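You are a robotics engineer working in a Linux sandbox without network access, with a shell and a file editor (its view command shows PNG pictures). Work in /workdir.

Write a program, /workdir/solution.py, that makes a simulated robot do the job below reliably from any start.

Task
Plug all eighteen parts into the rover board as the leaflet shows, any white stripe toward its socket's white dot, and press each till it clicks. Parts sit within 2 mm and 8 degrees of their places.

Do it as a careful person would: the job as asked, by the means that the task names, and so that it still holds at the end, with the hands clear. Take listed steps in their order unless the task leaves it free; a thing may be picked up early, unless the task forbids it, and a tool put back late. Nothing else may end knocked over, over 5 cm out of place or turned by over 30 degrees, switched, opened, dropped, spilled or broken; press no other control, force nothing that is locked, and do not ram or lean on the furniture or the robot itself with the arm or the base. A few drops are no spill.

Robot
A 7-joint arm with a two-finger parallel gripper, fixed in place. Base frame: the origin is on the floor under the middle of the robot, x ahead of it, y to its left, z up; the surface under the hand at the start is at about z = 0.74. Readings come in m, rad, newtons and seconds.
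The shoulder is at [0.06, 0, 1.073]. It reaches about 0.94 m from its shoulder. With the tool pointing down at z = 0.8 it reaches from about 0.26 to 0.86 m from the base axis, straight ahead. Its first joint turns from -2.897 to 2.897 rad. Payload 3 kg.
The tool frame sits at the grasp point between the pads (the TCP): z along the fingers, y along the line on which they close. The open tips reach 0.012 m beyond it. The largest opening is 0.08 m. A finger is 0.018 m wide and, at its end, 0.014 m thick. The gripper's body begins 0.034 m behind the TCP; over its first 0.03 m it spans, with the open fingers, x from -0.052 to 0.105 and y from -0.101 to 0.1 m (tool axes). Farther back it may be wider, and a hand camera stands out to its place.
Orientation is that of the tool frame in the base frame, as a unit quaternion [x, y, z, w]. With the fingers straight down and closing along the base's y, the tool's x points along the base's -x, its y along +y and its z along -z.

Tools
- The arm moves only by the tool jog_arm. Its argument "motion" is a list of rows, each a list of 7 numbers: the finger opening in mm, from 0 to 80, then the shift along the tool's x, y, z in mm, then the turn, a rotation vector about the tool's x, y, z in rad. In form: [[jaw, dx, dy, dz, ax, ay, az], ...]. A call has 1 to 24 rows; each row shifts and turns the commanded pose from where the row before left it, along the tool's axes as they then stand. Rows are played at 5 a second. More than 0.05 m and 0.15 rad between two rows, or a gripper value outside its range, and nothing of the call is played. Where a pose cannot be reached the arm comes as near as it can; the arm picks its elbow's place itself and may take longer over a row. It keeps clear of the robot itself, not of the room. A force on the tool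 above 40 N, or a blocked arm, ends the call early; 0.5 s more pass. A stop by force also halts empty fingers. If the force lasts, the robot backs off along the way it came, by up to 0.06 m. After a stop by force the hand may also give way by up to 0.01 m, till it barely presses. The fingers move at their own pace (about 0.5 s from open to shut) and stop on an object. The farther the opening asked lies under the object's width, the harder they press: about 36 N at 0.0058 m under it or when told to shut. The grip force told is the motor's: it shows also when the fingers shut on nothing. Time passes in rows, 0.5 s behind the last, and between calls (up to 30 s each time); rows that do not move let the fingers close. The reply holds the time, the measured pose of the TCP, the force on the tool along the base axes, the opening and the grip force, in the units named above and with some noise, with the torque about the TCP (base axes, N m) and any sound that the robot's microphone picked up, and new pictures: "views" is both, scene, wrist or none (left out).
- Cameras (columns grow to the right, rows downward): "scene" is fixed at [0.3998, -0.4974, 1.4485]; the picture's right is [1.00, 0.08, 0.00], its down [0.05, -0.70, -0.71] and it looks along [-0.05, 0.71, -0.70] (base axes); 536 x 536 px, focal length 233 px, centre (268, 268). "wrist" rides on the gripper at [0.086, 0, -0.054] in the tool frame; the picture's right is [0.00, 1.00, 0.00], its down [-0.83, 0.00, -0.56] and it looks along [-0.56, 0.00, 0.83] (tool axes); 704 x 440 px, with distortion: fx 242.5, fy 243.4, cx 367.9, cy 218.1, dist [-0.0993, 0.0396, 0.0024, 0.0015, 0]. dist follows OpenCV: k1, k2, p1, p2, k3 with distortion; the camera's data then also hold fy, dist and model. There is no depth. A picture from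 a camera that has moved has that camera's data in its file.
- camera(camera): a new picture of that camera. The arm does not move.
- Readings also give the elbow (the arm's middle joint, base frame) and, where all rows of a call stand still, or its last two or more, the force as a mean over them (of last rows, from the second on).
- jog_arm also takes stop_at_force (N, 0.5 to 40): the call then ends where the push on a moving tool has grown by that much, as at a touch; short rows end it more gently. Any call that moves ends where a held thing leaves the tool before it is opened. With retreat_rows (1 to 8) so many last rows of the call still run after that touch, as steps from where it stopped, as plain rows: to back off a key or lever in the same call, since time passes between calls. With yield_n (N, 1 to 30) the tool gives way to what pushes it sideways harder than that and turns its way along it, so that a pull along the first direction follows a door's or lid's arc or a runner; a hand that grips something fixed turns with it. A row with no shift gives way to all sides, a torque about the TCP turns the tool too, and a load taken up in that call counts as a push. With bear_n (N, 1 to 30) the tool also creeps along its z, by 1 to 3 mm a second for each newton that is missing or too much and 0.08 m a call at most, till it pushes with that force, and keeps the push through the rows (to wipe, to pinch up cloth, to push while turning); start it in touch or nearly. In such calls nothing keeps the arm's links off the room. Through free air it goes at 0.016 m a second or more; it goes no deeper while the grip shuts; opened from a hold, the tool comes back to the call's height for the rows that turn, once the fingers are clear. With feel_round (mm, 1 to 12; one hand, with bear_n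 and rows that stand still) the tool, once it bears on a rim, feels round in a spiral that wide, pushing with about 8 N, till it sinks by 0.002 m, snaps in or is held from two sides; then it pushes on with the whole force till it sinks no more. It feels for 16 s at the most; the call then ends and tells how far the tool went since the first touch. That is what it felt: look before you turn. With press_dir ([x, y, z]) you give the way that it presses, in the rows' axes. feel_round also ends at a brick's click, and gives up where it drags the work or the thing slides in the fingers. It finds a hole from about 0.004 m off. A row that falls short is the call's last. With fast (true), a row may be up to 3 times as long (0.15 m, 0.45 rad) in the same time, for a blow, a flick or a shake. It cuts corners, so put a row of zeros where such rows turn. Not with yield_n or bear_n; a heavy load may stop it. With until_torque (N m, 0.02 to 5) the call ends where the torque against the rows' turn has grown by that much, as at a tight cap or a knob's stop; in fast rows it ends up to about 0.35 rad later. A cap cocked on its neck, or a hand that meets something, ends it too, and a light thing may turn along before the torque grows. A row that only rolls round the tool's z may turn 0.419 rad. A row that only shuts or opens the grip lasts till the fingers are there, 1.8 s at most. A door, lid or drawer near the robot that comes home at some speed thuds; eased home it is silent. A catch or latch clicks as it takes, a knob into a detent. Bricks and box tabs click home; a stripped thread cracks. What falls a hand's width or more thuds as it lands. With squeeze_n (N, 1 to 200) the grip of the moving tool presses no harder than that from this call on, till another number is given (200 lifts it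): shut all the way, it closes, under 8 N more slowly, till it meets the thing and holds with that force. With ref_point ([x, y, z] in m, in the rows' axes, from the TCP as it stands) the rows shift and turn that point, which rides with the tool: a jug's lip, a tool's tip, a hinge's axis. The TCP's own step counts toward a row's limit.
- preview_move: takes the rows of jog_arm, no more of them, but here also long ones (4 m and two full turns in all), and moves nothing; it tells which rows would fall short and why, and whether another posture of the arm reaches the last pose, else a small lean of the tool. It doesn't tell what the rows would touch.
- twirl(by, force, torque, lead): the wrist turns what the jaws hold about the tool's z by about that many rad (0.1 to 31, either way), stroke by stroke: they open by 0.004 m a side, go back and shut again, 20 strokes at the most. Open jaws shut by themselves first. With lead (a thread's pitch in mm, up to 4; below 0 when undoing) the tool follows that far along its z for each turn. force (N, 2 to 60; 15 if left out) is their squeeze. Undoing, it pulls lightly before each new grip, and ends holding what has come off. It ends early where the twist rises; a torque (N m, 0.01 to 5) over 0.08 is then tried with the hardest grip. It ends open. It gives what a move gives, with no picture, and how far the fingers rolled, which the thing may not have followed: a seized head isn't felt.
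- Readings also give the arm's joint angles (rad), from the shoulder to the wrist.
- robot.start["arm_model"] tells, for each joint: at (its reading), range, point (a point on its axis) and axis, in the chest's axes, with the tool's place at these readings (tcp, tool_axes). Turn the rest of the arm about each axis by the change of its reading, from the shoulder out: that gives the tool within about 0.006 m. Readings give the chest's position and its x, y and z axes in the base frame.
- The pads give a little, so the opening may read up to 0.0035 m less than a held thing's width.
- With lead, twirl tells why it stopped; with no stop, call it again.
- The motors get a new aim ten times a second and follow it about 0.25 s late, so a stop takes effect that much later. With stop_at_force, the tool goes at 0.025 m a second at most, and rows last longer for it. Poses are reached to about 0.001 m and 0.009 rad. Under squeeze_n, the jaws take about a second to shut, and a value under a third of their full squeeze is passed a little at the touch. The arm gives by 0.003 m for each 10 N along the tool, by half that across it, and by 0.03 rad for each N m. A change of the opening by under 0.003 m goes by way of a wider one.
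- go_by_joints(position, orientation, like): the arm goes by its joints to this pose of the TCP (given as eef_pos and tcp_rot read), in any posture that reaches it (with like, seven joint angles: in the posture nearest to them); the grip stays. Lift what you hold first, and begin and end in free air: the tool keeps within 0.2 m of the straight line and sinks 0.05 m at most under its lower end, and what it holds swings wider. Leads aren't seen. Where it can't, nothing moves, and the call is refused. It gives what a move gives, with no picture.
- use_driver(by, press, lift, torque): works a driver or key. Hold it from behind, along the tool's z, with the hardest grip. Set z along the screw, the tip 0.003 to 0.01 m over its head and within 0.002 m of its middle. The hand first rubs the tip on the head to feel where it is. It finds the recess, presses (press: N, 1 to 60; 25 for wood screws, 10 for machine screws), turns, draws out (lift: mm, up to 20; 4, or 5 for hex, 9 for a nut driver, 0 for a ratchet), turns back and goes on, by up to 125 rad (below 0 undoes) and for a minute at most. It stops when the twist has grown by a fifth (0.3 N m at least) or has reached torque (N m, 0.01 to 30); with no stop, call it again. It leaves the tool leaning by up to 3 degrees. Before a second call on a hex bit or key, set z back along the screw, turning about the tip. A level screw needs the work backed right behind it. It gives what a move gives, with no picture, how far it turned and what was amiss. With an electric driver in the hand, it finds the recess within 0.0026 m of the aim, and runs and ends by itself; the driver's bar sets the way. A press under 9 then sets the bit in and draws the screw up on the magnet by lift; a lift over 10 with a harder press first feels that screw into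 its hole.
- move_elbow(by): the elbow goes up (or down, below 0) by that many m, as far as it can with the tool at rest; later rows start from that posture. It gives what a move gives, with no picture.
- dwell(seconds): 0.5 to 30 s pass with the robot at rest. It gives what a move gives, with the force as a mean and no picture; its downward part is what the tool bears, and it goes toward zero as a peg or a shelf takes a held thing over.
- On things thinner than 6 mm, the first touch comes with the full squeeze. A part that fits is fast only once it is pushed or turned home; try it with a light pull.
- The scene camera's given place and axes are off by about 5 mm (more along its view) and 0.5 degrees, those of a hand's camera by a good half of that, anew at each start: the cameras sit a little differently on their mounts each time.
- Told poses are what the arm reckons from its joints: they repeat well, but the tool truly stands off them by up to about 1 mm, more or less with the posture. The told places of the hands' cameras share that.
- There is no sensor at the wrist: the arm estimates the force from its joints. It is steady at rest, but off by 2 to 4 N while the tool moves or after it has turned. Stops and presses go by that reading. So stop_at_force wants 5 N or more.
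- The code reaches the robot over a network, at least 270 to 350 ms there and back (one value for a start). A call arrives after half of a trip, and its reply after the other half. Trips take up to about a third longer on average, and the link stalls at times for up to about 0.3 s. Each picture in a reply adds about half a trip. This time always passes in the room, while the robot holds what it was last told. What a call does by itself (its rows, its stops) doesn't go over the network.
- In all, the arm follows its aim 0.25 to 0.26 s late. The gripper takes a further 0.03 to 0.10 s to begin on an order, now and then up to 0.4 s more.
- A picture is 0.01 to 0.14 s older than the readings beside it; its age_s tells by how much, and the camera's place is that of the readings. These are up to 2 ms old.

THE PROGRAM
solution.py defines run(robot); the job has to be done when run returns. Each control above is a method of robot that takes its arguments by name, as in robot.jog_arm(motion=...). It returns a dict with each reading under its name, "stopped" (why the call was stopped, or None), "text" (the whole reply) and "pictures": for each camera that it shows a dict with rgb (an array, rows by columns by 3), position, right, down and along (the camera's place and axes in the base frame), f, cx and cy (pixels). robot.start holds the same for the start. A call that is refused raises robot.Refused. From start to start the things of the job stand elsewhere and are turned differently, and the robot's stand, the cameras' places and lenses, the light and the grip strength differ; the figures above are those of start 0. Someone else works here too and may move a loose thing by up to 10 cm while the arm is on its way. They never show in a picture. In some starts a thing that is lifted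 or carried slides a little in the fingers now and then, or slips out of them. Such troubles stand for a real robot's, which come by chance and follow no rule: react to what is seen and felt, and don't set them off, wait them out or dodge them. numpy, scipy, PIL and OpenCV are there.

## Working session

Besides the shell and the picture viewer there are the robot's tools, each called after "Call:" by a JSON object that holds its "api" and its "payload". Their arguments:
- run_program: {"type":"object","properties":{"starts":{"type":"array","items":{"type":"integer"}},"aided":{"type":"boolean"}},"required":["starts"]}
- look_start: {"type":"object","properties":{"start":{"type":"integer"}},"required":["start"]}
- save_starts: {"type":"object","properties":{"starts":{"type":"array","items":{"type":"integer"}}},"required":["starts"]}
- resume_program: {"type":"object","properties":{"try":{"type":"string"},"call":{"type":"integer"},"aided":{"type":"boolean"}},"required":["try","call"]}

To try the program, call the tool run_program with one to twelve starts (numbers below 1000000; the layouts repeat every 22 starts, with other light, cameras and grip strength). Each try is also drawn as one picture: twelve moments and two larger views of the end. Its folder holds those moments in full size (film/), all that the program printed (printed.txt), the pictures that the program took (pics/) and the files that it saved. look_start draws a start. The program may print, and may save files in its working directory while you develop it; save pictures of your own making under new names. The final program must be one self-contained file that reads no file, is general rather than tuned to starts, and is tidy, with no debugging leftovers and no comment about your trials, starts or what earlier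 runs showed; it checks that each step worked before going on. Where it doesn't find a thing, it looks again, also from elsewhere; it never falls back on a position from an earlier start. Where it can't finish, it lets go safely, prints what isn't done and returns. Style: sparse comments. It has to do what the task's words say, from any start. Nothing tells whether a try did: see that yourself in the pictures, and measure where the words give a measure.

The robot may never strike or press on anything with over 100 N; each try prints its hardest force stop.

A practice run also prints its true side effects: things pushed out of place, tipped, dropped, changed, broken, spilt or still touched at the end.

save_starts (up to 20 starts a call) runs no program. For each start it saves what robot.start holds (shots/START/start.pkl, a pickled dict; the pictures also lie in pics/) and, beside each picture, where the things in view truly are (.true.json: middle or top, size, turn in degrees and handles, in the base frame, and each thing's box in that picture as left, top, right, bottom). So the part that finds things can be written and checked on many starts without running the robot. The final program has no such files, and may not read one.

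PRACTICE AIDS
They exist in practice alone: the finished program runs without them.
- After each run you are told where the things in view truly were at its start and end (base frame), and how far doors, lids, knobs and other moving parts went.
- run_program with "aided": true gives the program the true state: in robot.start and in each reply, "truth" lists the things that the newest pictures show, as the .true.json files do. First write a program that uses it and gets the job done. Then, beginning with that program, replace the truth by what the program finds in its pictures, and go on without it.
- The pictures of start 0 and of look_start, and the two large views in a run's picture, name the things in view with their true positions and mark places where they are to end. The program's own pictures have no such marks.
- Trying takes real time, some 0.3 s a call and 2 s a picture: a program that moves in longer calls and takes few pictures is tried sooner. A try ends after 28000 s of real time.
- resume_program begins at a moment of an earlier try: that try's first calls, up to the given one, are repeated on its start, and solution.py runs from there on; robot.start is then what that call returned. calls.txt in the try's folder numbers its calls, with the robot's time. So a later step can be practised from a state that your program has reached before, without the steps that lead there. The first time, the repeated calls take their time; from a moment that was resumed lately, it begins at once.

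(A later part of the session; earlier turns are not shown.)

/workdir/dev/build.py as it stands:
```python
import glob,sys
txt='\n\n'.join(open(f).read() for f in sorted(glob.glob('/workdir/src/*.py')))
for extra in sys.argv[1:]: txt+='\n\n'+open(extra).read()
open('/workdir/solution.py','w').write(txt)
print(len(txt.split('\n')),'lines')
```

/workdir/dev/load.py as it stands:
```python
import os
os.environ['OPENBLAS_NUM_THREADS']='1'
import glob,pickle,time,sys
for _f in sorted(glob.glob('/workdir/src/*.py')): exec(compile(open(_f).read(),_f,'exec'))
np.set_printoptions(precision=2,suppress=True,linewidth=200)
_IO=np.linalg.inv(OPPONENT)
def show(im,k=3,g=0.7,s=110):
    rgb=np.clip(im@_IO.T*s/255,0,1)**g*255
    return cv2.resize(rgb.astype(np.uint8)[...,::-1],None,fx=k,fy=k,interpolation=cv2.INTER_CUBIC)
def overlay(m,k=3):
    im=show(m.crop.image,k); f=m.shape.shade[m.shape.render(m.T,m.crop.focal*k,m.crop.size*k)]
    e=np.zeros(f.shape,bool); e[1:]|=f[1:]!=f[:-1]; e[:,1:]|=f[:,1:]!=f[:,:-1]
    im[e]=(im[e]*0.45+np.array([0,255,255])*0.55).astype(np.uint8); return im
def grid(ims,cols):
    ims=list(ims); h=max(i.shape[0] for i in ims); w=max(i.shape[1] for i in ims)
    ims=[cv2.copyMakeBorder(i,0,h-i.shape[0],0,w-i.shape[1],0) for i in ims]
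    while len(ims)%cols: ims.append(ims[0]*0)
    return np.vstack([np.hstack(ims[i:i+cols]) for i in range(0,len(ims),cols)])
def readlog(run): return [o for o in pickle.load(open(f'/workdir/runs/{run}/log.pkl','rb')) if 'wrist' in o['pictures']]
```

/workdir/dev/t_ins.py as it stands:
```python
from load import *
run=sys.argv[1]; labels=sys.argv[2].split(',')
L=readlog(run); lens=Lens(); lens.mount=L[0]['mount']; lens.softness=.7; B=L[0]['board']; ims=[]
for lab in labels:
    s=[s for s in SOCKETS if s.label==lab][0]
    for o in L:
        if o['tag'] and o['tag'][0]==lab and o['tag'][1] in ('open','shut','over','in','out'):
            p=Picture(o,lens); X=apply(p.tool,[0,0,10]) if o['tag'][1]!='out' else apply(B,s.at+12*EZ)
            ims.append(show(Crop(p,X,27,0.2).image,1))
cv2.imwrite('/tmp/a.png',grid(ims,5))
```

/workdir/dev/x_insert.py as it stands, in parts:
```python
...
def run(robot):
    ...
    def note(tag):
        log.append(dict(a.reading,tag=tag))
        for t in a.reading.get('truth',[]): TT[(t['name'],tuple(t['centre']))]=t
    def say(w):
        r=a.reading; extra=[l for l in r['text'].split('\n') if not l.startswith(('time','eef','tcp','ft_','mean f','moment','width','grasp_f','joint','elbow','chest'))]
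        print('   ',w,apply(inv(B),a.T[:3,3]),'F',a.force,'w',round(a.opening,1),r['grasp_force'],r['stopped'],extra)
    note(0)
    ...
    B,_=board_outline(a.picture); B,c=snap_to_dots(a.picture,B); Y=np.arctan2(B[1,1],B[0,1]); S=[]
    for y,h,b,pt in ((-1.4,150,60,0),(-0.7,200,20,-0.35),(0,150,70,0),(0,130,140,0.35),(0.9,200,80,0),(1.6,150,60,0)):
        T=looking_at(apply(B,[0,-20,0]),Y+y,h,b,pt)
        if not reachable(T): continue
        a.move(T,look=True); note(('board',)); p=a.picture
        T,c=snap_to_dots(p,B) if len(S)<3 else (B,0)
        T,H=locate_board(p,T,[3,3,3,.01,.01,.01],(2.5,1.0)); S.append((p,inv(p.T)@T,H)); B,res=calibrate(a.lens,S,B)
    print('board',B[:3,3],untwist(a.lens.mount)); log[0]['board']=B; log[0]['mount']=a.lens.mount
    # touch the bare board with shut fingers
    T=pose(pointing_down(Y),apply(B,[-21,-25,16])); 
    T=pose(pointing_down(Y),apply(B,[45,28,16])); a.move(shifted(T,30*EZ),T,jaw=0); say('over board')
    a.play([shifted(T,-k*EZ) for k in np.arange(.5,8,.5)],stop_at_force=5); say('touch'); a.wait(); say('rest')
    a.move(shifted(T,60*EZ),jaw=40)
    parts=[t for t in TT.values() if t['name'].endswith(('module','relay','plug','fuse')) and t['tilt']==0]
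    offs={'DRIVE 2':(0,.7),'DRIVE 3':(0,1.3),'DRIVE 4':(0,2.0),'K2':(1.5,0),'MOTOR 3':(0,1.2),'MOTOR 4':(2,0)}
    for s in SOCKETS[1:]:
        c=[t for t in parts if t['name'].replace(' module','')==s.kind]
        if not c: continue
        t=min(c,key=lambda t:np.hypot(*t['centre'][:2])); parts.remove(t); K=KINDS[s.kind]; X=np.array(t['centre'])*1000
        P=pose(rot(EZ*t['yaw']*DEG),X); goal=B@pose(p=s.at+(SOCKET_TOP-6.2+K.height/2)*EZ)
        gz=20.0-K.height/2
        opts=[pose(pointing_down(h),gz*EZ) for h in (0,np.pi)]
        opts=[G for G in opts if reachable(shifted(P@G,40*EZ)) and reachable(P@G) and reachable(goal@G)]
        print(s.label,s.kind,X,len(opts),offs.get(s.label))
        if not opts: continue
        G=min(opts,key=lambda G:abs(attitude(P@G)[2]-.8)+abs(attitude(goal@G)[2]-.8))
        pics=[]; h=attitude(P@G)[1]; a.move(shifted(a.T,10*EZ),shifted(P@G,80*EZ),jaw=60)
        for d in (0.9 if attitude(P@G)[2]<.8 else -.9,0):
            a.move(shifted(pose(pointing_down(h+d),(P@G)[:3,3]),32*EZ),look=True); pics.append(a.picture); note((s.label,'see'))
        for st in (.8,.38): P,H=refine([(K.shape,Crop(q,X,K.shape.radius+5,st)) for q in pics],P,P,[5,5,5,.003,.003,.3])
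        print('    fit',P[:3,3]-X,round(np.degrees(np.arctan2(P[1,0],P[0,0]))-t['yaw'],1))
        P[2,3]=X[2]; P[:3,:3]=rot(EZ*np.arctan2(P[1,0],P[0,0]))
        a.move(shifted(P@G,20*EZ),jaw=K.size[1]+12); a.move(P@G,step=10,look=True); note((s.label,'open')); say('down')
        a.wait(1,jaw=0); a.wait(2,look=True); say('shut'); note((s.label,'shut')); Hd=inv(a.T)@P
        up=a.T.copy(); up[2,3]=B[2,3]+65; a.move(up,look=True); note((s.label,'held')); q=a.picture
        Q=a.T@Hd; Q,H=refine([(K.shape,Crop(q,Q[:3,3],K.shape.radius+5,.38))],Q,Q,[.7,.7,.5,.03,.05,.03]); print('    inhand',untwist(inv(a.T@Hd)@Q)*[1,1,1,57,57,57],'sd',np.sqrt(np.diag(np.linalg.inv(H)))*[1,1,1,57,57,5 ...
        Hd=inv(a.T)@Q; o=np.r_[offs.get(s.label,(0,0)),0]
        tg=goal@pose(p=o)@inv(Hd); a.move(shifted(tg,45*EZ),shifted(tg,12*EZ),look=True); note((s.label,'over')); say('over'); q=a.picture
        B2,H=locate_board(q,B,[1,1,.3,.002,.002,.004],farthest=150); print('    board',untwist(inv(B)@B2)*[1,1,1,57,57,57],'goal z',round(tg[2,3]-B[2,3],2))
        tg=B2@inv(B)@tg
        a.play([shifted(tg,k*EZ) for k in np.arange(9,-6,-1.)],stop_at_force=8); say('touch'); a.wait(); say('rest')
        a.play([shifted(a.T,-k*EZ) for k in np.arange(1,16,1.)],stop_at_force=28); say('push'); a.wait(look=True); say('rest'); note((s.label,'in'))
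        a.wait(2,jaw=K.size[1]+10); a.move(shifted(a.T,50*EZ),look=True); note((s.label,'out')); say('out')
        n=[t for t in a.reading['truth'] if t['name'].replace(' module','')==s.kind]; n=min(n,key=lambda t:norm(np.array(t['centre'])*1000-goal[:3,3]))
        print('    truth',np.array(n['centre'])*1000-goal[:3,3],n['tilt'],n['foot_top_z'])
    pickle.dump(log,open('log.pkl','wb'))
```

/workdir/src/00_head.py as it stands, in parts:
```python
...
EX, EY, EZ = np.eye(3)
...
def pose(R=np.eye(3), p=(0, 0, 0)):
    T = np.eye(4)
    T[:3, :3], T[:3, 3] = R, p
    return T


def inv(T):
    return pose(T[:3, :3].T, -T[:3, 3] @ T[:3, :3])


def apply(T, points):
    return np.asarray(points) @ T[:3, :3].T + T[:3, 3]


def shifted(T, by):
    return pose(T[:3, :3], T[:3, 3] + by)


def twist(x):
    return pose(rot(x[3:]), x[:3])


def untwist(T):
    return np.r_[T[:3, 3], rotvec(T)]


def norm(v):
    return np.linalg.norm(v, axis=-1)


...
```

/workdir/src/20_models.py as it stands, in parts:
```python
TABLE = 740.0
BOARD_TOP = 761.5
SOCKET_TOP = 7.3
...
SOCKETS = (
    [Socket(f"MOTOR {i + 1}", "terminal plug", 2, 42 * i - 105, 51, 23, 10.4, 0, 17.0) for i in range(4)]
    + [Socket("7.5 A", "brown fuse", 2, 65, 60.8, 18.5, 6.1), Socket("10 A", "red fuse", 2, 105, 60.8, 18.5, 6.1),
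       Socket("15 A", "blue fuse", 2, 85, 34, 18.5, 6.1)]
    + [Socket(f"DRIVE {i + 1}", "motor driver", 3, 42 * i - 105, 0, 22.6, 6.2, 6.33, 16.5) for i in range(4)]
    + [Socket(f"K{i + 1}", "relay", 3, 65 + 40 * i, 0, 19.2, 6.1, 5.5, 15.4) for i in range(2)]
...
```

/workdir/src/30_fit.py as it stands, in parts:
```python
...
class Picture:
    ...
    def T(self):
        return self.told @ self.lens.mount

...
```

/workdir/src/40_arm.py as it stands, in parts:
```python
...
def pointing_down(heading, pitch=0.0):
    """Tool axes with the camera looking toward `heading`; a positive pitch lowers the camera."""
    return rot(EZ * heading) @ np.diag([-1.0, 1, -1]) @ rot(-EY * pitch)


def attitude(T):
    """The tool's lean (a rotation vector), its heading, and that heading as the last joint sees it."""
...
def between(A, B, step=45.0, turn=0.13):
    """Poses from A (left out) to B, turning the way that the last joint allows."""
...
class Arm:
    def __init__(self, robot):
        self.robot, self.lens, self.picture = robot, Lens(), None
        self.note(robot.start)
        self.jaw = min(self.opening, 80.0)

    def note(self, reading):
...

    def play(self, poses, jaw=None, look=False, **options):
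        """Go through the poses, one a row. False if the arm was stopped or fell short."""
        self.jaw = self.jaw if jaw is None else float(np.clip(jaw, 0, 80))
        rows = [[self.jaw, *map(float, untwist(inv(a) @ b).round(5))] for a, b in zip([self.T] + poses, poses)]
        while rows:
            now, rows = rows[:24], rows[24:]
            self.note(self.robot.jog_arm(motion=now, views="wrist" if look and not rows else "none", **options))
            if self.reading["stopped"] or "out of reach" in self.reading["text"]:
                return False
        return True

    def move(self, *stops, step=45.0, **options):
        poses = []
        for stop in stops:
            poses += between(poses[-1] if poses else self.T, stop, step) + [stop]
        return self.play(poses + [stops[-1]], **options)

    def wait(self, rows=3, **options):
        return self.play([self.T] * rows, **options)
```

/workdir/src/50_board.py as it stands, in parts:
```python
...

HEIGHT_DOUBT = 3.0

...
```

View /tmp/a.png

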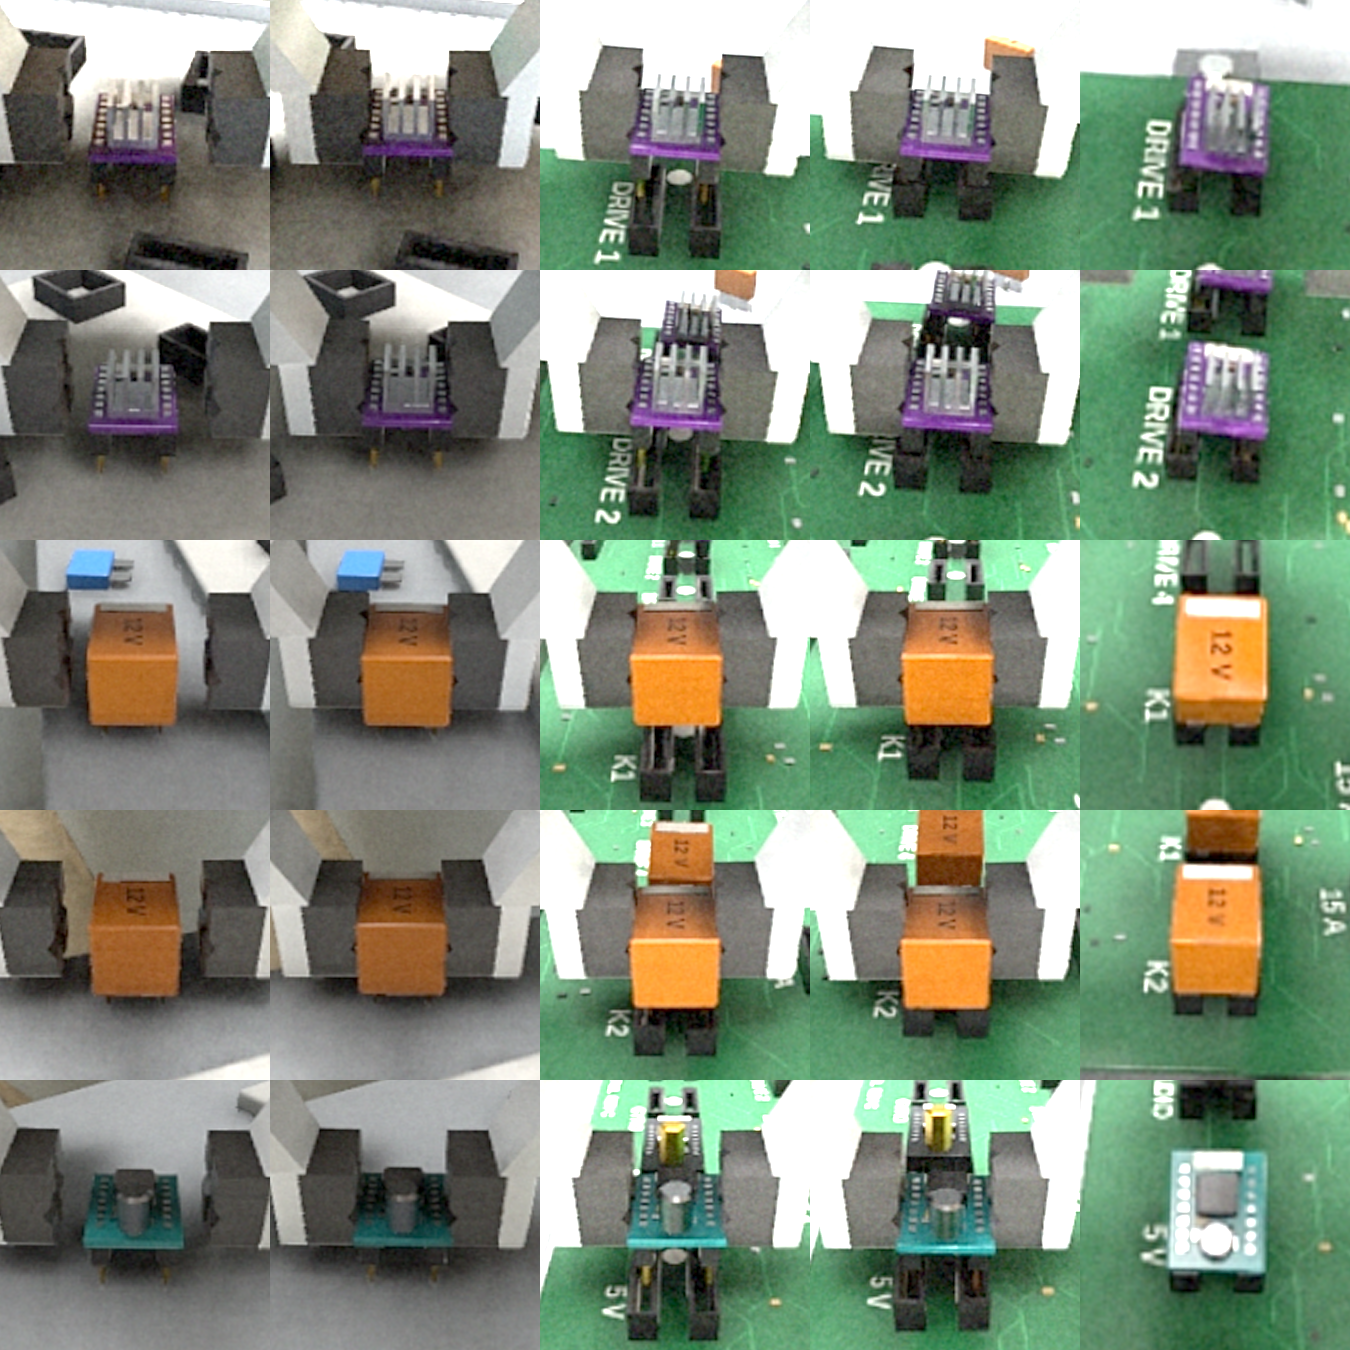

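```bash
cd /workdir; sed -i 's/^BOARD_TOP = 761.5/BOARD_TOP = 761.6/' src/20_models.py; sed -i 's/^HEIGHT_DOUBT = 3.0/HEIGHT_DOUBT = 0.2/' src/50_board.py
python3 - <<'EOF'
s=open('src/40_arm.py').read()
s=s.replace("""        self.jaw = min(self.opening, 80.0)
""","""        self.jaw, self.aim = min(self.opening, 80.0), self.T
""")
s=s[:s.index("    def play(")]+'''    def play(self, poses, jaw=None, look=False, **options):
        """Aim at the poses, one a row. False if the arm was stopped or fell short."""
        self.jaw = self.jaw if jaw is None else float(np.clip(jaw, 0, 80))
        while poses:
            now, poses = poses[:24], poses[24:]
            rows = [[self.jaw, *map(float, untwist(inv(a) @ b))] for a, b in zip([self.aim] + now, now)]
            self.note(self.robot.jog_arm(motion=rows, views="wrist" if look and not poses else "none", **options))
            failed = self.reading["stopped"] or "out of reach" in self.reading["text"]
            self.aim = self.T if failed or "bear_n" in options or "yield_n" in options else now[-1]
            if failed:
                return False
        return True

    def move(self, *stops, step=45.0, **options):
        poses = []
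        for stop in stops:
            poses += between(poses[-1] if poses else self.aim, stop, step) + [stop]
        return self.play(poses + [stops[-1]], **options)

    def wait(self, rows=3, **options):
        return self.play([self.aim] * rows, **options)

    def settle(self, goal, close=0.25):
        """Correct the aim until the tool stands at the goal."""
        for _ in range(5):
            miss = untwist(inv(self.T) @ goal)
            if norm(miss[:3]) < close and norm(miss[3:]) < close / 50:
                return True
            if norm(miss[:3]) > 6 or not self.play([self.aim @ twist(0.9 * miss)] * 2):
                return False
        return norm(self.T[:3, 3] - goal[:3, 3]) < 3 * close
'''
open('src/40_arm.py','w').write(s)
s=open('dev/x_insert.py').read()
s=s.replace("print('   ',w,apply(inv(B),a.T[:3,3]),'F',a.force,'w',round(a.opening,1),r['grasp_force'],r['stopped'],extra)","print('   ',w,apply(inv(B),a.T[:3,3]),'F',a.force@B[:3,:3],'M',np.array(r['moment'])@B[:3,:3],'w',round(a.opening,1),[e[:400 if 'bear' in w else 30] for e in extra if 'so far' not in e])")
i=s.index("    # touch the bare"); j=s.index("    parts=[t for")
s=s[:i]+'''    T=pose(pointing_down(Y+1.57),apply(B,[0,0,50])); a.move(T); 
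    for k in range(3): print('still',untwist(inv(T)@a.T)*[1,1,1,1e3,1e3,1e3]); a.wait(2)
    for ax in (0,1):
        out=[]
        for d in (.2,.4,.6,.8,1,1.5,2,1.5,1,.8,.6,.4,.2,0): a.play([T@pose(p=np.eye(3)[ax]*d)]); out.append(untwist(inv(T)@a.T)[:3])
        print(np.array(out).T)
'''+s[j:]
s=s.replace("offs={'DRIVE 2':(0,.7),'DRIVE 3':(0,1.3),'DRIVE 4':(0,2.0),'K2':(1.5,0),'MOTOR 3':(0,1.2),'MOTOR 4':(2,0)}","offs={'K2':(2.5,1.5),'5 V':(-1,-2.5)}")
s=s.replace("for s in SOCKETS[1:]:","for s in SOCKETS[7:]:")
s=s.replace("(SOCKET_TOP-6.2+K.height/2)","(1.9+K.height/2)")
s=s.replace("for d in (0.9 if attitude(P@G)[2]<.8 else -.9,0):","for d in np.array([1.6,.8,0])*(1 if attitude(P@G)[2]<.8 else -1):")
s=s.replace("P[2,3]=X[2]; ","")
s=s.replace("a.move(P@G,step=10,look=True);","a.move(P@G,step=10); a.settle(P@G); a.wait(1,look=True);")
s=s.replace("a.wait(1,jaw=0); a.wait(2,look=True); say('shut'); note((s.label,'shut')); Hd=inv(a.T)@P","Hd=inv(a.T)@P; a.wait(1,jaw=0); a.wait(2,look=True); say('shut'); note((s.label,'shut')); Hd[1,3]=0; Hd[:3,:3]=G[:3,:3].T")
s=s.replace("[.7,.7,.5,.03,.05,.03]","[.2,.4,.2,.003,.01,.003]")
i=s.index("        tg=B2@inv(B)@tg"); j=s.index("        n=[t for t in a.reading")
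s=s[:i]+'''        tg=shifted(tg,(B2@inv(B)@tg)[:3,3]-tg[:3,3]); print('    target',apply(inv(B),tg[:3,3]))
        a.move(shifted(tg,7.5*EZ),step=5); n0=a.reading['time']; a.settle(shifted(tg,7.5*EZ)); say('settled %.1f'%(a.reading['time']-n0))
        if s.label in ('DRIVE 1','K1','RADIO'):
            for k in range(18):
                a.play([shifted(a.aim,-1.0*EZ)]*3); say(str(k))
                if a.force[2]>31: break
        else:
            a.move(shifted(a.aim,-2*EZ),step=1); say('pre')
            a.wait(12,bear_n=25,**(dict(feel_round=4) if s.label in offs else dict(yield_n=3) if s.label=='DRIVE 2' else {})); say('bear')
            a.wait(8,bear_n=30); say('bear2')
        a.wait(3,look=True); say('rest'); note((s.label,'in'))
        a.aim=a.T if False else a.aim
        if a.force[2]>4: a.play([shifted(a.aim,0.28*a.force[2]*EZ)]*3); say('eased')
        a.wait(2,jaw=K.size[1]+10); say('opened'); a.move(shifted(a.T,50*EZ),look=True); note((s.label,'out'))
'''+s[j:]
open('dev/x_insert.py','w').write(s)
EOF
python3 dev/build.py dev/x_insert.py
```

```text
677 lines
```

Call:
{"api": "run_program", "payload": {"starts": [0], "aided": true}}

```text
start 0: the program ran to its end; ended at 431 s after 242 calls; force stops 2, the hardest at 40 N; side effects: none; picture: runs/008_start0/film.png
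truly, at the start (base frame, m): controller module middle [0.492, 0.401, 0.754], turned 1.0 degrees; gyro module middle [0.253, 0.823, 0.748], turned 128.0 degrees; radio module middle [0.643, 0.351, 0.752], turned 15.0 degrees; regulator module middle [0.495, 0.221, 0.751], turned -6.0 degrees; buzzer module middle [0.404, 0.44, 0.755], turned 5.0 degrees; motor driver module middle [0.181, 0.601, 0.748], turned -50.0 degrees; motor driver module middle [0.29, 0.76, 0.75], turned 41.0 degrees; motor driver module middle [0.263, 0.626, 0.758], turned -99.0 degrees; motor driver module middle [0.361, 0.465, 0.758], turned -134.0 degrees; relay middle [0.221, 0.524, 0.751], turned 13.0 degrees; relay middle [0.361, 0.31, 0.751], turned -67.0 degrees; terminal plug middle [0.47, 0.457, 0.75], turned 167.0 degrees; terminal plug middle [0.131, 0.713, 0.75], turned 96.0 degrees; terminal plug middle [0.437, 0.349, 0.757], turned 24.0 degrees; brown fuse middle [0.416, 0.766, 0.75], turned -4.0 degrees; red fuse middle [0.665, 0.402, 0.75], turned -66.0 degrees
truly, at the end (base frame, m): controller module middle [0.493, 0.401, 0.754], turned 1.0 degrees; radio module middle [0.473, 0.55, 0.78], turned -58.0 degrees; regulator module middle [0.496, 0.514, 0.773], turned -57.0 degrees; buzzer module middle [0.405, 0.441, 0.755], turned 5.0 degrees; motor driver module middle [0.181, 0.601, 0.748], turned -50.0 degrees; motor driver module middle [0.29, 0.76, 0.75], turned 41.0 degrees; motor driver module middle [0.47, 0.649, 0.775], turned -58.0 degrees; motor driver module middle [0.448, 0.685, 0.776], turned -58.0 degrees; relay middle [0.566, 0.51, 0.775], turned -58.0 degrees; relay middle [0.539, 0.539, 0.78], turned -57.0 degrees; terminal plug middle [0.47, 0.457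, 0.75], turned 167.0 degrees; terminal plug middle [0.438, 0.35, 0.757], turned 24.0 degrees; brown fuse middle [0.416, 0.766, 0.75], turned -4.0 degrees; blue fuse middle [0.325, 0.368, 0.743], turned -71.0 degrees; module holder middle [0.346, 0.5, 0.747], turned -58.0 degrees; rover board leaflet middle [0.725, 0.612, 0.873], turned -62.0 degrees
-0.58  0.37] w 16.0 []
    8 [ 14.51 -49.63  20.42] F [  2.05 -12.01  15.72] M [ 0.28 -0.58  0.37] w 16.0 []
    9 [ 14.51 -49.63  20.42] F [  2.4  -13.09  17.68] M [ 0.29 -0.59  0.39] w 16.0 []
    10 [ 14.51 -49.63  20.42] F [  2.81 -14.07  19.62] M [ 0.27 -0.6   0.37] w 16.0 []
    11 [ 14.51 -49.63  20.42] F [  3.25 -15.11  21.55] M [ 0.27 -0.57  0.36] w 16.0 []
    12 [ 14.51 -49.63  20.42] F [  3.61 -16.07  23.53] M [ 0.25 -0.57  0.39] w 16.0 []
    13 [ 14.51 -49.63  20.42] F [  4.07 -16.75  25.46] M [ 0.2  -0.56  0.35] w 16.0 []
    14 [ 14.51 -49.63  20.42] F [  4.52 -17.74  27.44] M [ 0.19 -0.54  0.36] w 16.0 []
    15 [ 14.51 -49.63  20.42] F [  4.92 -18.49  29.41] M [ 0.14 -0.55  0.36] w 16.0 []
    16 [ 14.51 -49.63  20.42] F [  5.24 -19.42  31.34] M [ 0.15 -0.58  0.34] w 16.0 []
    rest [ 14.51 -49.63  20.42] F [  5.19 -19.43  31.35] M [ 0.14 -0.57  0.35] w 16.0 []
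    eased [ 14.51 -49.63  20.42] F [  2.02 -11.93  16.01] M [ 0.27 -0.53  0.37] w 16.0 []
    opened [ 14.59 -49.68  20.42] F [ 0.21 -4.18  1.67] M [ 0.56 -0.52  0.36] w 25.8 []
    truth [ 2.48 -3.99  4.52] 32 [0.762, 0.799]
5 V regulator [495. 221. 751.] 2 (-1, -2.5)
    fit [ 0.6  -0.72 -0.28] -0.2
    down [ 313.   -206.52   -1.58] F [-0.93 -2.66  2.55] M [ 0.36 -0.71  0.46] w 28.8 []
    shut [ 313.   -206.52   -1.58] F [-0.9  -2.58  2.17] M [ 0.39 -0.73  0.43] w 17.1 []
    inhand [ 0.07 -0.03  0.04 -0.21  0.52 -0.01] sd [0.42 0.08 0.28 0.28 0.39 0.52]
    over [ 63.36 -52.72  32.12] F [-0.11 -2.72  1.73] M [ 0.37 -0.59  0.4 ] w 17.1 []
    board [-0.46  0.57  0.1  -0.35 -0.02  0.05] goal z 21.74
    target [ 63.42 -51.73  22.19]
    settled 6.2 [ 63.72 -51.4   30.02] F [ 0.18 -2.71  1.3 ] M [ 0.35 -0.48  0.4 ] w 17.1 []
    pre [ 63.72 -51.4   27.92] F [ 0.22 -3.08  1.81] M [ 0.44 -0.45  0.42] w 17.1 []
    bear [ 64.35 -50.03  20.22] F [ 0.97 -2.36 10.76] M [ 0.45 -0.33  0.41] w 16.8 ['the tool went since the first touch: [0.0007, -0.0005, -0.006]', 'heard: snap', 'stopped in row 12: it sank and bears again, or is held from two sides; the commanded pose is now the measured one']
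    bear2 [ 64.35 -50.03  20.22] F [  4.94 -14.09  26.55] M [ 0.2  -0.39  0.44] w 17.1 []
    rest [ 64.35 -50.03  20.22] F [  5.32 -15.47  29.91] M [ 0.19 -0.41  0.43] w 17.1 []
    eased [ 64.35 -50.03  20.22] F [ 2.3  -6.92 12.6 ] M [ 0.32 -0.39  0.46] w 16.8 []
    opened [ 64.43 -50.08  20.22] F [ 0.4  -2.25  2.17] M [ 0.23 -0.46  0.43] w 26.9 []
    truth [-0.07  0.64 -1.08] 3 [0.762, 0.785]
```

```bash
cd /workdir; cat runs/008_start0/printed.txt | cut -c1-330
```

```text
board [503.79 595.   761.48] [-1.35  0.07 -0.07  0.01 -0.    0.  ]
still [-0.61 -0.16 -0.12 -1.75  0.97  1.93]
still [-0.69 -0.21 -0.32 -1.75  0.97  1.93]
still [-0.75 -0.12 -0.22 -1.75  0.97  1.93]
[[-0.75 -0.69  0.09  0.09  0.91  0.82  0.82  0.82  0.82  0.82 -0.16 -0.27 -0.21 -0.27]
 [-0.12 -0.21 -0.9  -0.9  -0.5  -0.56 -0.56 -0.56 -0.56 -0.56 -1.06 -0.89 -0.97 -0.89]
 [-0.32 -0.32 -0.22 -0.22 -0.22 -0.32 -0.32 -0.32 -0.32 -0.32 -0.32 -0.12 -0.12 -0.12]]
[[-0.61 -0.56 -0.56 -0.61 -0.56 -0.92 -0.63 -0.68 -0.07 -0.12 -0.12 -0.12 -0.12 -0.8 ]
 [-0.16 -0.24 -0.24 -0.16 -0.24  0.71  1.01  1.09  0.3   0.39  0.39  0.39  0.39 -0.98]
 [-0.32 -0.32 -0.32 -0.32 -0.32 -0.12  0.08  0.18 -0.02 -0.02 -0.02 -0.02 -0.02 -0.02]]
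DRIVE 1 motor driver [361. 465. 758.] 1 None
    fit [ 0.99 -0.95  0.62] 0.1
    down [  35.94 -189.87    5.62] F [-0.69 -1.66  0.17] M [ 0.3  -0.19  0.17] w 28.0 []
    shut [  35.94 -189.87    5.62] F [-0.89 -1.79  0.41] M [ 0.3  -0.16  0.22] w 15.4 []
    inhand [ 0.03 -0.    0.03 -0.02 -0.05  0.06] sd [0.6  0.09 0.43 0.35 0.78 0.55]
    over [-105.3     0.67   33.72] F [-0.31 -3.17  1.49] M [ 0.53 -0.52  0.46] w 15.4 []
    board [-0.05  0.19  0.41  0.06  0.14 -0.09] goal z 21.95
    target [-104.81    0.33   22.62]
    settled 6.2 [-104.57    0.33   29.62] F [ 0.69 -3.03  1.8 ] M [ 0.47 -0.46  0.51] w 15.4 []
    0 [-104.35    0.31   28.82] F [ 0.33 -2.27  1.49] M [ 0.31 -0.54  0.43] w 15.4 []
    1 [-104.47    0.5    27.82] F [ 0.11 -2.19  1.81] M [ 0.37 -0.61  0.45] w 15.4 []
    2 [-104.69    0.52   27.02] F [ 0.65 -3.07  1.41] M [ 0.56 -0.47  0.45] w 15.4 []
    3 [-104.83    0.49   26.52] F [ 0.24 -3.43  2.89] M [ 0.54 -0.52  0.4 ] w 15.4 []
    4 [-104.66    0.38   26.02] F [ 0.71 -3.49  3.45] M [ 0.46 -0.49  0.37] w 15.4 []
    5 [-104.66    0.38   25.52] F [ 0.72 -3.93  5.29] M [ 0.52 -0.47  0.35] w 15.4 []
    6 [-104.94    0.68   25.22] F [ 0.8  -4.45  5.92] M [ 0.52 -0.48  0.33] w 15.4 []
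    7 [-105.08    0.65   24.92] F [ 0.73 -5.32  7.19] M [ 0.49 -0.45  0.34] w 15.4 []
    8 [-105.33    0.45   24.62] F [ 1.19 -6.7   8.07] M [ 0.54 -0.36  0.39] w 15.4 []
    9 [-105.46    0.42   24.42] F [-0.05 -5.1   9.42] M [ 0.48 -0.38  0.37] w 15.4 []
    10 [-105.46    0.42   24.42] F [-0.15 -5.54  9.73] M [ 0.5  -0.4   0.37] w 15.4 []
    11 [-105.63    0.52   23.62] F [ 0.82 -6.    9.67] M [ 0.48 -0.31  0.49] w 15.4 []
    12 [-105.74    0.36   21.12] F [-0.08 -7.9  10.06] M [ 0.37 -0.39  0.51] w 15.4 []
    13 [-105.77    0.49   20.12] F [-0.19 -7.09 10.06] M [ 0.24 -0.5   0.52] w 15.4 ['heard: snap']
    14 [-105.77    0.49   20.12] F [-0.07 -7.64 11.15] M [ 0.29 -0.51  0.53] w 15.4 []
    15 [-105.77    0.49   20.12] F [ 0.48 -8.45 12.99] M [ 0.24 -0.53  0.53] w 15.4 []
    16 [-105.77    0.49   20.12] F [ 1.07 -9.33 14.67] M [ 0.22 -0.54  0.51] w 15.4 []
    17 [-105.77    0.49   20.12] F [  1.56 -10.42  16.38] M [ 0.2  -0.53  0.52] w 15.4 []
    rest [-105.77    0.49   20.12] F [  1.49 -10.41  16.31] M [ 0.19 -0.54  0.52] w 15.4 []
    eased [-105.77    0.49   20.12] F [-0.57 -6.8   9.57] M [ 0.27 -0.5   0.48] w 15.4 []
    opened [-105.77    0.49   20.02] F [-0.24 -3.31  2.5 ] M [ 0.46 -0.5   0.37] w 26.3 []
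    truth [0.11 1.11 1.02] 7 [0.763, 0.788]
DRIVE 2 motor driver [263. 626. 758.] 1 None
    fit [ 0.88 -0.09  0.86] -0.5
    down [-153.4  -186.44    5.92] F [ 0.05 -2.32  1.6 ] M [ 0.35 -0.33  0.28] w 28.3 []
    shut [-153.4  -186.44    5.82] F [-1.05 -2.82  0.76] M [ 0.56 -0.48  0.43] w 15.1 []
    inhand [ 0.03  0.01 -0.03  0.08  0.18  0.04] sd [0.71 0.09 0.55 0.34 0.91 0.58]
    over [-62.76   0.14  33.92] F [ 0.17 -2.91  1.63] M [ 0.45 -0.48  0.44] w 15.1 []
    board [-0.09  0.08  0.58  0.03  0.03 -0.04] goal z 22.07
    target [-62.94   0.11  22.68]
    settled 6.3 [-62.89   0.11  29.72] F [ 0.17 -3.3   1.1 ] M [ 0.4  -0.49  0.36] w 15.1 []
    pre [-62.92  -0.11  27.52] F [ 0.1  -3.25  1.61] M [ 0.33 -0.37  0.53] w 15.1 []
    bear [-63.45  -0.02  20.22] F [ 0.46 -4.25 19.79] M [ 0.21 -0.36  0.57] w 15.1 ['heard: snap']
    bear2 [-63.45  -0.02  20.22] F [ 0.79 -4.06 29.42] M [ 0.17 -0.33  0.57] w 15.1 []
    rest [-63.45  -0.02  20.22] F [ 0.93 -4.19 29.6 ] M [ 0.14 -0.34  0.58] w 15.1 []
    eased [-63.41  -0.16  20.32] F [-2.38  2.72 16.15] M [ 0.4  -0.26  0.47] w 15.1 []
    opened [-63.36  -0.07  20.22] F [ 0.39 -2.9   1.7 ] M [ 0.43 -0.34  0.39] w 26.3 []
    truth [-0.25  0.67  0.02] 0 [0.764, 0.787]
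K1 relay [361. 310. 751.] 1 None
    fit [ 0.18 -0.83  0.21] -0.1
    down [ 168.47 -276.29   -9.18] F [ 1.46 -7.78 18.71] M [ 0.47 -0.32  0.4 ] w 26.6 []
    shut [ 168.71 -274.78   -8.98] F [-0.18 -3.14  2.4 ] M [ 0.39 -0.52  0.42] w 15.4 []
    inhand [ 0.06  0.72 -0.25 -0.01  0.21 -0.  ] sd [0.34 0.15 0.18 1.28 0.31 2.06]
    over [68.42 -0.73 26.12] F [-0.11 -2.75  1.2 ] M [ 0.35 -0.49  0.45] w 15.4 []
    board [ 0.1   0.56  0.44 -0.19 -0.11  0.02] goal z 14.28
    target [67.94 -0.09 14.85]
    settled 6.2 [68.73  0.14 21.92] F [-0.3  -2.17  1.8 ] M [ 0.45 -0.41  0.45] w 15.4 []
    0 [68.73  0.14 21.92] F [ 0.51 -1.47  2.42] M [ 0.44 -0.42  0.45] w 15.4 []
    1 [68.3   0.41 20.92] F [-0.12 -2.2   3.52] M [ 0.28 -0.49  0.46] w 15.4 []
    2 [68.3   0.41 20.62] F [-0.4  -2.55  4.05] M [ 0.3  -0.51  0.48] w 15.4 []
    3 [68.3   0.41 20.62] F [ 0.26 -3.97  6.34] M [ 0.31 -0.48  0.51] w 15.4 []
    4 [68.3   0.41 20.62] F [ 0.71 -4.75  8.2 ] M [ 0.29 -0.48  0.52] w 15.4 []
    5 [68.3   0.41 20.62] F [ 1.02 -5.54  9.69] M [ 0.28 -0.46  0.55] w 15.4 []
    6 [68.36  0.49 20.62] F [ 1.27 -6.48 11.54] M [ 0.26 -0.46  0.53] w 15.4 []
    7 [68.36  0.49 20.62] F [ 1.66 -7.37 13.37] M [ 0.23 -0.4   0.51] w 15.4 []
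    8 [68.36  0.49 20.62] F [ 2.11 -8.36 15.55] M [ 0.19 -0.41  0.55] w 15.4 []
    9 [68.36  0.49 20.62] F [ 2.1  -9.3  17.53] M [ 0.21 -0.42  0.54] w 15.4 []
    10 [68.36  0.49 20.62] F [  2.46 -10.24  19.25] M [ 0.17 -0.41  0.54] w 15.4 []
    11 [68.36  0.49 20.52] F [  2.58 -11.45  20.73] M [ 0.17 -0.39  0.54] w 15.4 []
    12 [68.36  0.49 20.52] F [  3.24 -12.41  22.5 ] M [ 0.16 -0.33  0.53] w 15.4 []
    13 [68.36  0.49 20.52] F [  3.56 -13.53  24.42] M [ 0.11 -0.34  0.53] w 15.4 []
    14 [68.36  0.49 20.52] F [  3.75 -14.42  26.12] M [ 0.08 -0.34  0.48] w 15.4 []
    15 [68.36  0.49 20.52] F [  4.05 -15.13  27.79] M [ 0.04 -0.38  0.51] w 15.4 []
    16 [68.36  0.49 20.52] F [  4.4  -15.99  29.75] M [ 0.03 -0.37  0.51] w 15.4 []
    17 [68.36  0.49 20.52] F [  4.77 -16.74  31.57] M [-0.03 -0.39  0.52] w 15.4 []
    rest [68.36  0.49 20.52] F [  4.73 -16.88  31.64] M [ 0.01 -0.38  0.52] w 15.4 []
    eased [68.27  0.55 20.62] F [ 2.42 -9.27 16.96] M [ 0.09 -0.36  0.49] w 15.4 []
    opened [68.53  0.39 20.62] F [-0.13 -3.16  2.04] M [ 0.49 -0.43  0.36] w 25.5 []
    truth [ 0.6  -0.98  5.57] 8 [0.768, 0.793]
K2 relay [221. 524. 751.] 2 (2.5, 1.5)
    fit [ 0.75 -0.15  0.03] -0.6
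    down [ -90.42 -276.96   -1.78] F [ 0.38 -2.5   2.76] M [ 0.4  -0.58  0.45] w 27.4 []
    shut [ -90.42 -276.96   -1.78] F [ 0.62 -2.77  2.11] M [ 0.38 -0.58  0.51] w 15.4 []
    inhand [-0.05 -0.31  0.36 -0.02 -0.8  -0.01] sd [0.38 0.2  0.27 1.64 0.34 2.4 ]
    over [107.06   2.49  33.02] F [-0.11 -3.18  1.52] M [ 0.53 -0.58  0.45] w 15.4 []
    board [ 0.03  1.12  0.77  0.13 -0.07 -0.29] goal z 21.27
    target [107.19   2.33  22.17]
    settled 0.0 [107.18   2.3   29.82] F [-0.23 -4.    1.44] M [ 0.51 -0.64  0.48] w 15.4 []
    pre [107.01   2.41  27.62] F [ 0.82 -3.36  3.2 ] M [ 0.43 -0.37  0.43] w 15.4 []
    bear [106.02   5.16  21.32] F [ 1.3  -4.56 10.77] M [ 0.41 -0.49  0.34] w 15.4 ['the tool went since the first touch: [0.0013, 0.0022, -0.006]', 'stopped in row 12: it sank and bears again, or is held from two sides; the commanded pose is now the measured one']
    bear2 [105.33   7.25  21.32] F [  1.83 -10.6   25.53] M [ 0.21 -0.74  0.4 ] w 15.4 []
    rest [105.24   7.3   21.32] F [ 2.1  -9.79 27.65] M [ 0.2  -0.67  0.42] w 15.4 []
    eased [105.19   7.22  21.42] F [ 1.13 -5.62 16.58] M [ 0.37 -0.58  0.35] w 15.4 []
    opened [105.17   6.99  21.52] F [ 0.06 -2.27  2.93] M [ 0.29 -0.57  0.39] w 25.2 []
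    truth [6.31 3.88 0.57] 0 [0.764, 0.786]
GYRO gyro [253. 823. 748.] 0 None
RADIO radio [643. 351. 752.] 2 None
    fit [ 1.16 -0.64  0.27] 0.5
    down [282.15 -13.82  -9.18] F [  1.05 -12.23  19.68] M [ 0.52 -0.61  0.44] w 28.3 []
    shut [282.33 -12.4   -8.98] F [ 0.18 -4.81  5.2 ] M [ 0.48 -0.56  0.3 ] w 16.0 []
    inhand [-0.32  0.13  0.33 -0.12 -0.32  0.14] sd [0.47 0.1  0.28 0.42 0.23 0.43]
    over [ 14.87 -49.62  24.52] F [ 0.4  -2.93  1.34] M [ 0.52 -0.46  0.43] w 16.0 []
    board [ 0.05  0.4   0.7  -0.34  0.16  0.03] goal z 13.72
    target [ 15.22 -49.63  14.67]
    settled 6.3 [ 14.67 -49.38  22.02] F [-0.31 -4.06  2.2 ] M [ 0.62 -0.51  0.39] w 16.0 []
    0 [ 14.51 -49.63  21.12] F [-0.28 -6.04  3.03] M [ 0.37 -0.49  0.38] w 16.0 []
    1 [ 14.51 -49.63  20.52] F [-0.7  -6.45  3.78] M [ 0.39 -0.53  0.39] w 16.0 []
    2 [ 14.51 -49.63  20.42] F [-0.4  -6.62  3.91] M [ 0.39 -0.52  0.43] w 16.0 []
    3 [ 14.51 -49.63  20.42] F [-0.09 -7.54  6.1 ] M [ 0.39 -0.56  0.4 ] w 16.0 []
    4 [ 14.51 -49.63  20.42] F [ 0.15 -8.4   7.97] M [ 0.39 -0.6   0.38] w 16.0 []
    5 [ 14.51 -49.63  20.42] F [ 0.61 -9.36  9.97] M [ 0.36 -0.59  0.37] w 16.0 []
    6 [ 14.51 -49.63  20.42] F [  1.18 -10.28  11.72] M [ 0.34 -0.57  0.39] w 16.0 []
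    7 [ 14.51 -49.63  20.42] F [  1.59 -11.21  13.64] M [ 0.31 -0.58  0.37] w 16.0 []
    8 [ 14.51 -49.63  20.42] F [  2.05 -12.01  15.72] M [ 0.28 -0.58  0.37] w 16.0 []
    9 [ 14.51 -49.63  20.42] F [  2.4  -13.09  17.68] M [ 0.29 -0.59  0.39] w 16.0 []
    10 [ 14.51 -49.63  20.42] F [  2.81 -14.07  19.62] M [ 0.27 -0.6   0.37] w 16.0 []
    11 [ 14.51 -49.63  20.42] F [  3.25 -15.11  21.55] M [ 0.27 -0.57  0.36] w 16.0 []
    12 [ 14.51 -49.63  20.42] F [  3.61 -16.07  23.53] M [ 0.25 -0.57  0.39] w 16.0 []
    13 [ 14.51 -49.63  20.42] F [  4.07 -16.75  25.46] M [ 0.2  -0.56  0.35] w 16.0 []
    14 [ 14.51 -49.63  20.42] F [  4.52 -17.74  27.44] M [ 0.19 -0.54  0.36] w 16.0 []
    15 [ 14.51 -49.63  20.42] F [  4.92 -18.49  29.41] M [ 0.14 -0.55  0.36] w 16.0 []
    16 [ 14.51 -49.63  20.42] F [  5.24 -19.42  31.34] M [ 0.15 -0.58  0.34] w 16.0 []
    rest [ 14.51 -49.63  20.42] F [  5.19 -19.43  31.35] M [ 0.14 -0.57  0.35] w 16.0 []
    eased [ 14.51 -49.63  20.42] F [  2.02 -11.93  16.01] M [ 0.27 -0.53  0.37] w 16.0 []
    opened [ 14.59 -49.68  20.42] F [ 0.21 -4.18  1.67] M [ 0.56 -0.52  0.36] w 25.8 []
    truth [ 2.48 -3.99  4.52] 32 [0.762, 0.799]
5 V regulator [495. 221. 751.] 2 (-1, -2.5)
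    fit [ 0.6  -0.72 -0.28] -0.2
    down [ 313.   -206.52   -1.58] F [-0.93 -2.66  2.55] M [ 0.36 -0.71  0.46] w 28.8 []
    shut [ 313.   -206.52   -1.58] F [-0.9  -2.58  2.17] M [ 0.39 -0.73  0.43] w 17.1 []
    inhand [ 0.07 -0.03  0.04 -0.21  0.52 -0.01] sd [0.42 0.08 0.28 0.28 0.39 0.52]
    over [ 63.36 -52.72  32.12] F [-0.11 -2.72  1.73] M [ 0.37 -0.59  0.4 ] w 17.1 []
    board [-0.46  0.57  0.1  -0.35 -0.02  0.05] goal z 21.74
    target [ 63.42 -51.73  22.19]
    settled 6.2 [ 63.72 -51.4   30.02] F [ 0.18 -2.71  1.3 ] M [ 0.35 -0.48  0.4 ] w 17.1 []
    pre [ 63.72 -51.4   27.92] F [ 0.22 -3.08  1.81] M [ 0.44 -0.45  0.42] w 17.1 []
    bear [ 64.35 -50.03  20.22] F [ 0.97 -2.36 10.76] M [ 0.45 -0.33  0.41] w 16.8 ['the tool went since the first touch: [0.0007, -0.0005, -0.006]', 'heard: snap', 'stopped in row 12: it sank and bears again, or is held from two sides; the commanded pose is now the measured one']
    bear2 [ 64.35 -50.03  20.22] F [  4.94 -14.09  26.55] M [ 0.2  -0.39  0.44] w 17.1 []
    rest [ 64.35 -50.03  20.22] F [  5.32 -15.47  29.91] M [ 0.19 -0.41  0.43] w 17.1 []
    eased [ 64.35 -50.03  20.22] F [ 2.3  -6.92 12.6 ] M [ 0.32 -0.39  0.46] w 16.8 []
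    opened [ 64.43 -50.08  20.22] F [ 0.4  -2.25  2.17] M [ 0.23 -0.46  0.43] w 26.9 []
    truth [-0.07  0.64 -1.08] 3 [0.762, 0.785]
```

```bash
cd /workdir; grep -n "" runs/008_start0/calls.txt | sed -n '118,136p' | cut -c1-260; cd dev; python3 t_ins.py 008_start0 "DRIVE 1,DRIVE 2,5 V"
```

```text
118:118 209.4 s jog_arm
119:119 210.4 s jog_arm
120:120 211.6 s jog_arm
121:121 212.8 s jog_arm
122:122 214.6 s jog_arm
123:123 217.9 s jog_arm
124:124 219.8 s jog_arm
125:125 221.0 s jog_arm
126:126 222.2 s jog_arm
127:127 223.5 s jog_arm
128:128 224.8 s jog_arm
129:129 226.0 s jog_arm
130:130 227.4 s jog_arm
131:131 228.8 s jog_arm
132:132 230.3 s jog_arm
133:133 231.7 s jog_arm
134:134 233.2 s jog_arm
135:135 234.6 s jog_arm
136:136 236.0 s jog_arm
```

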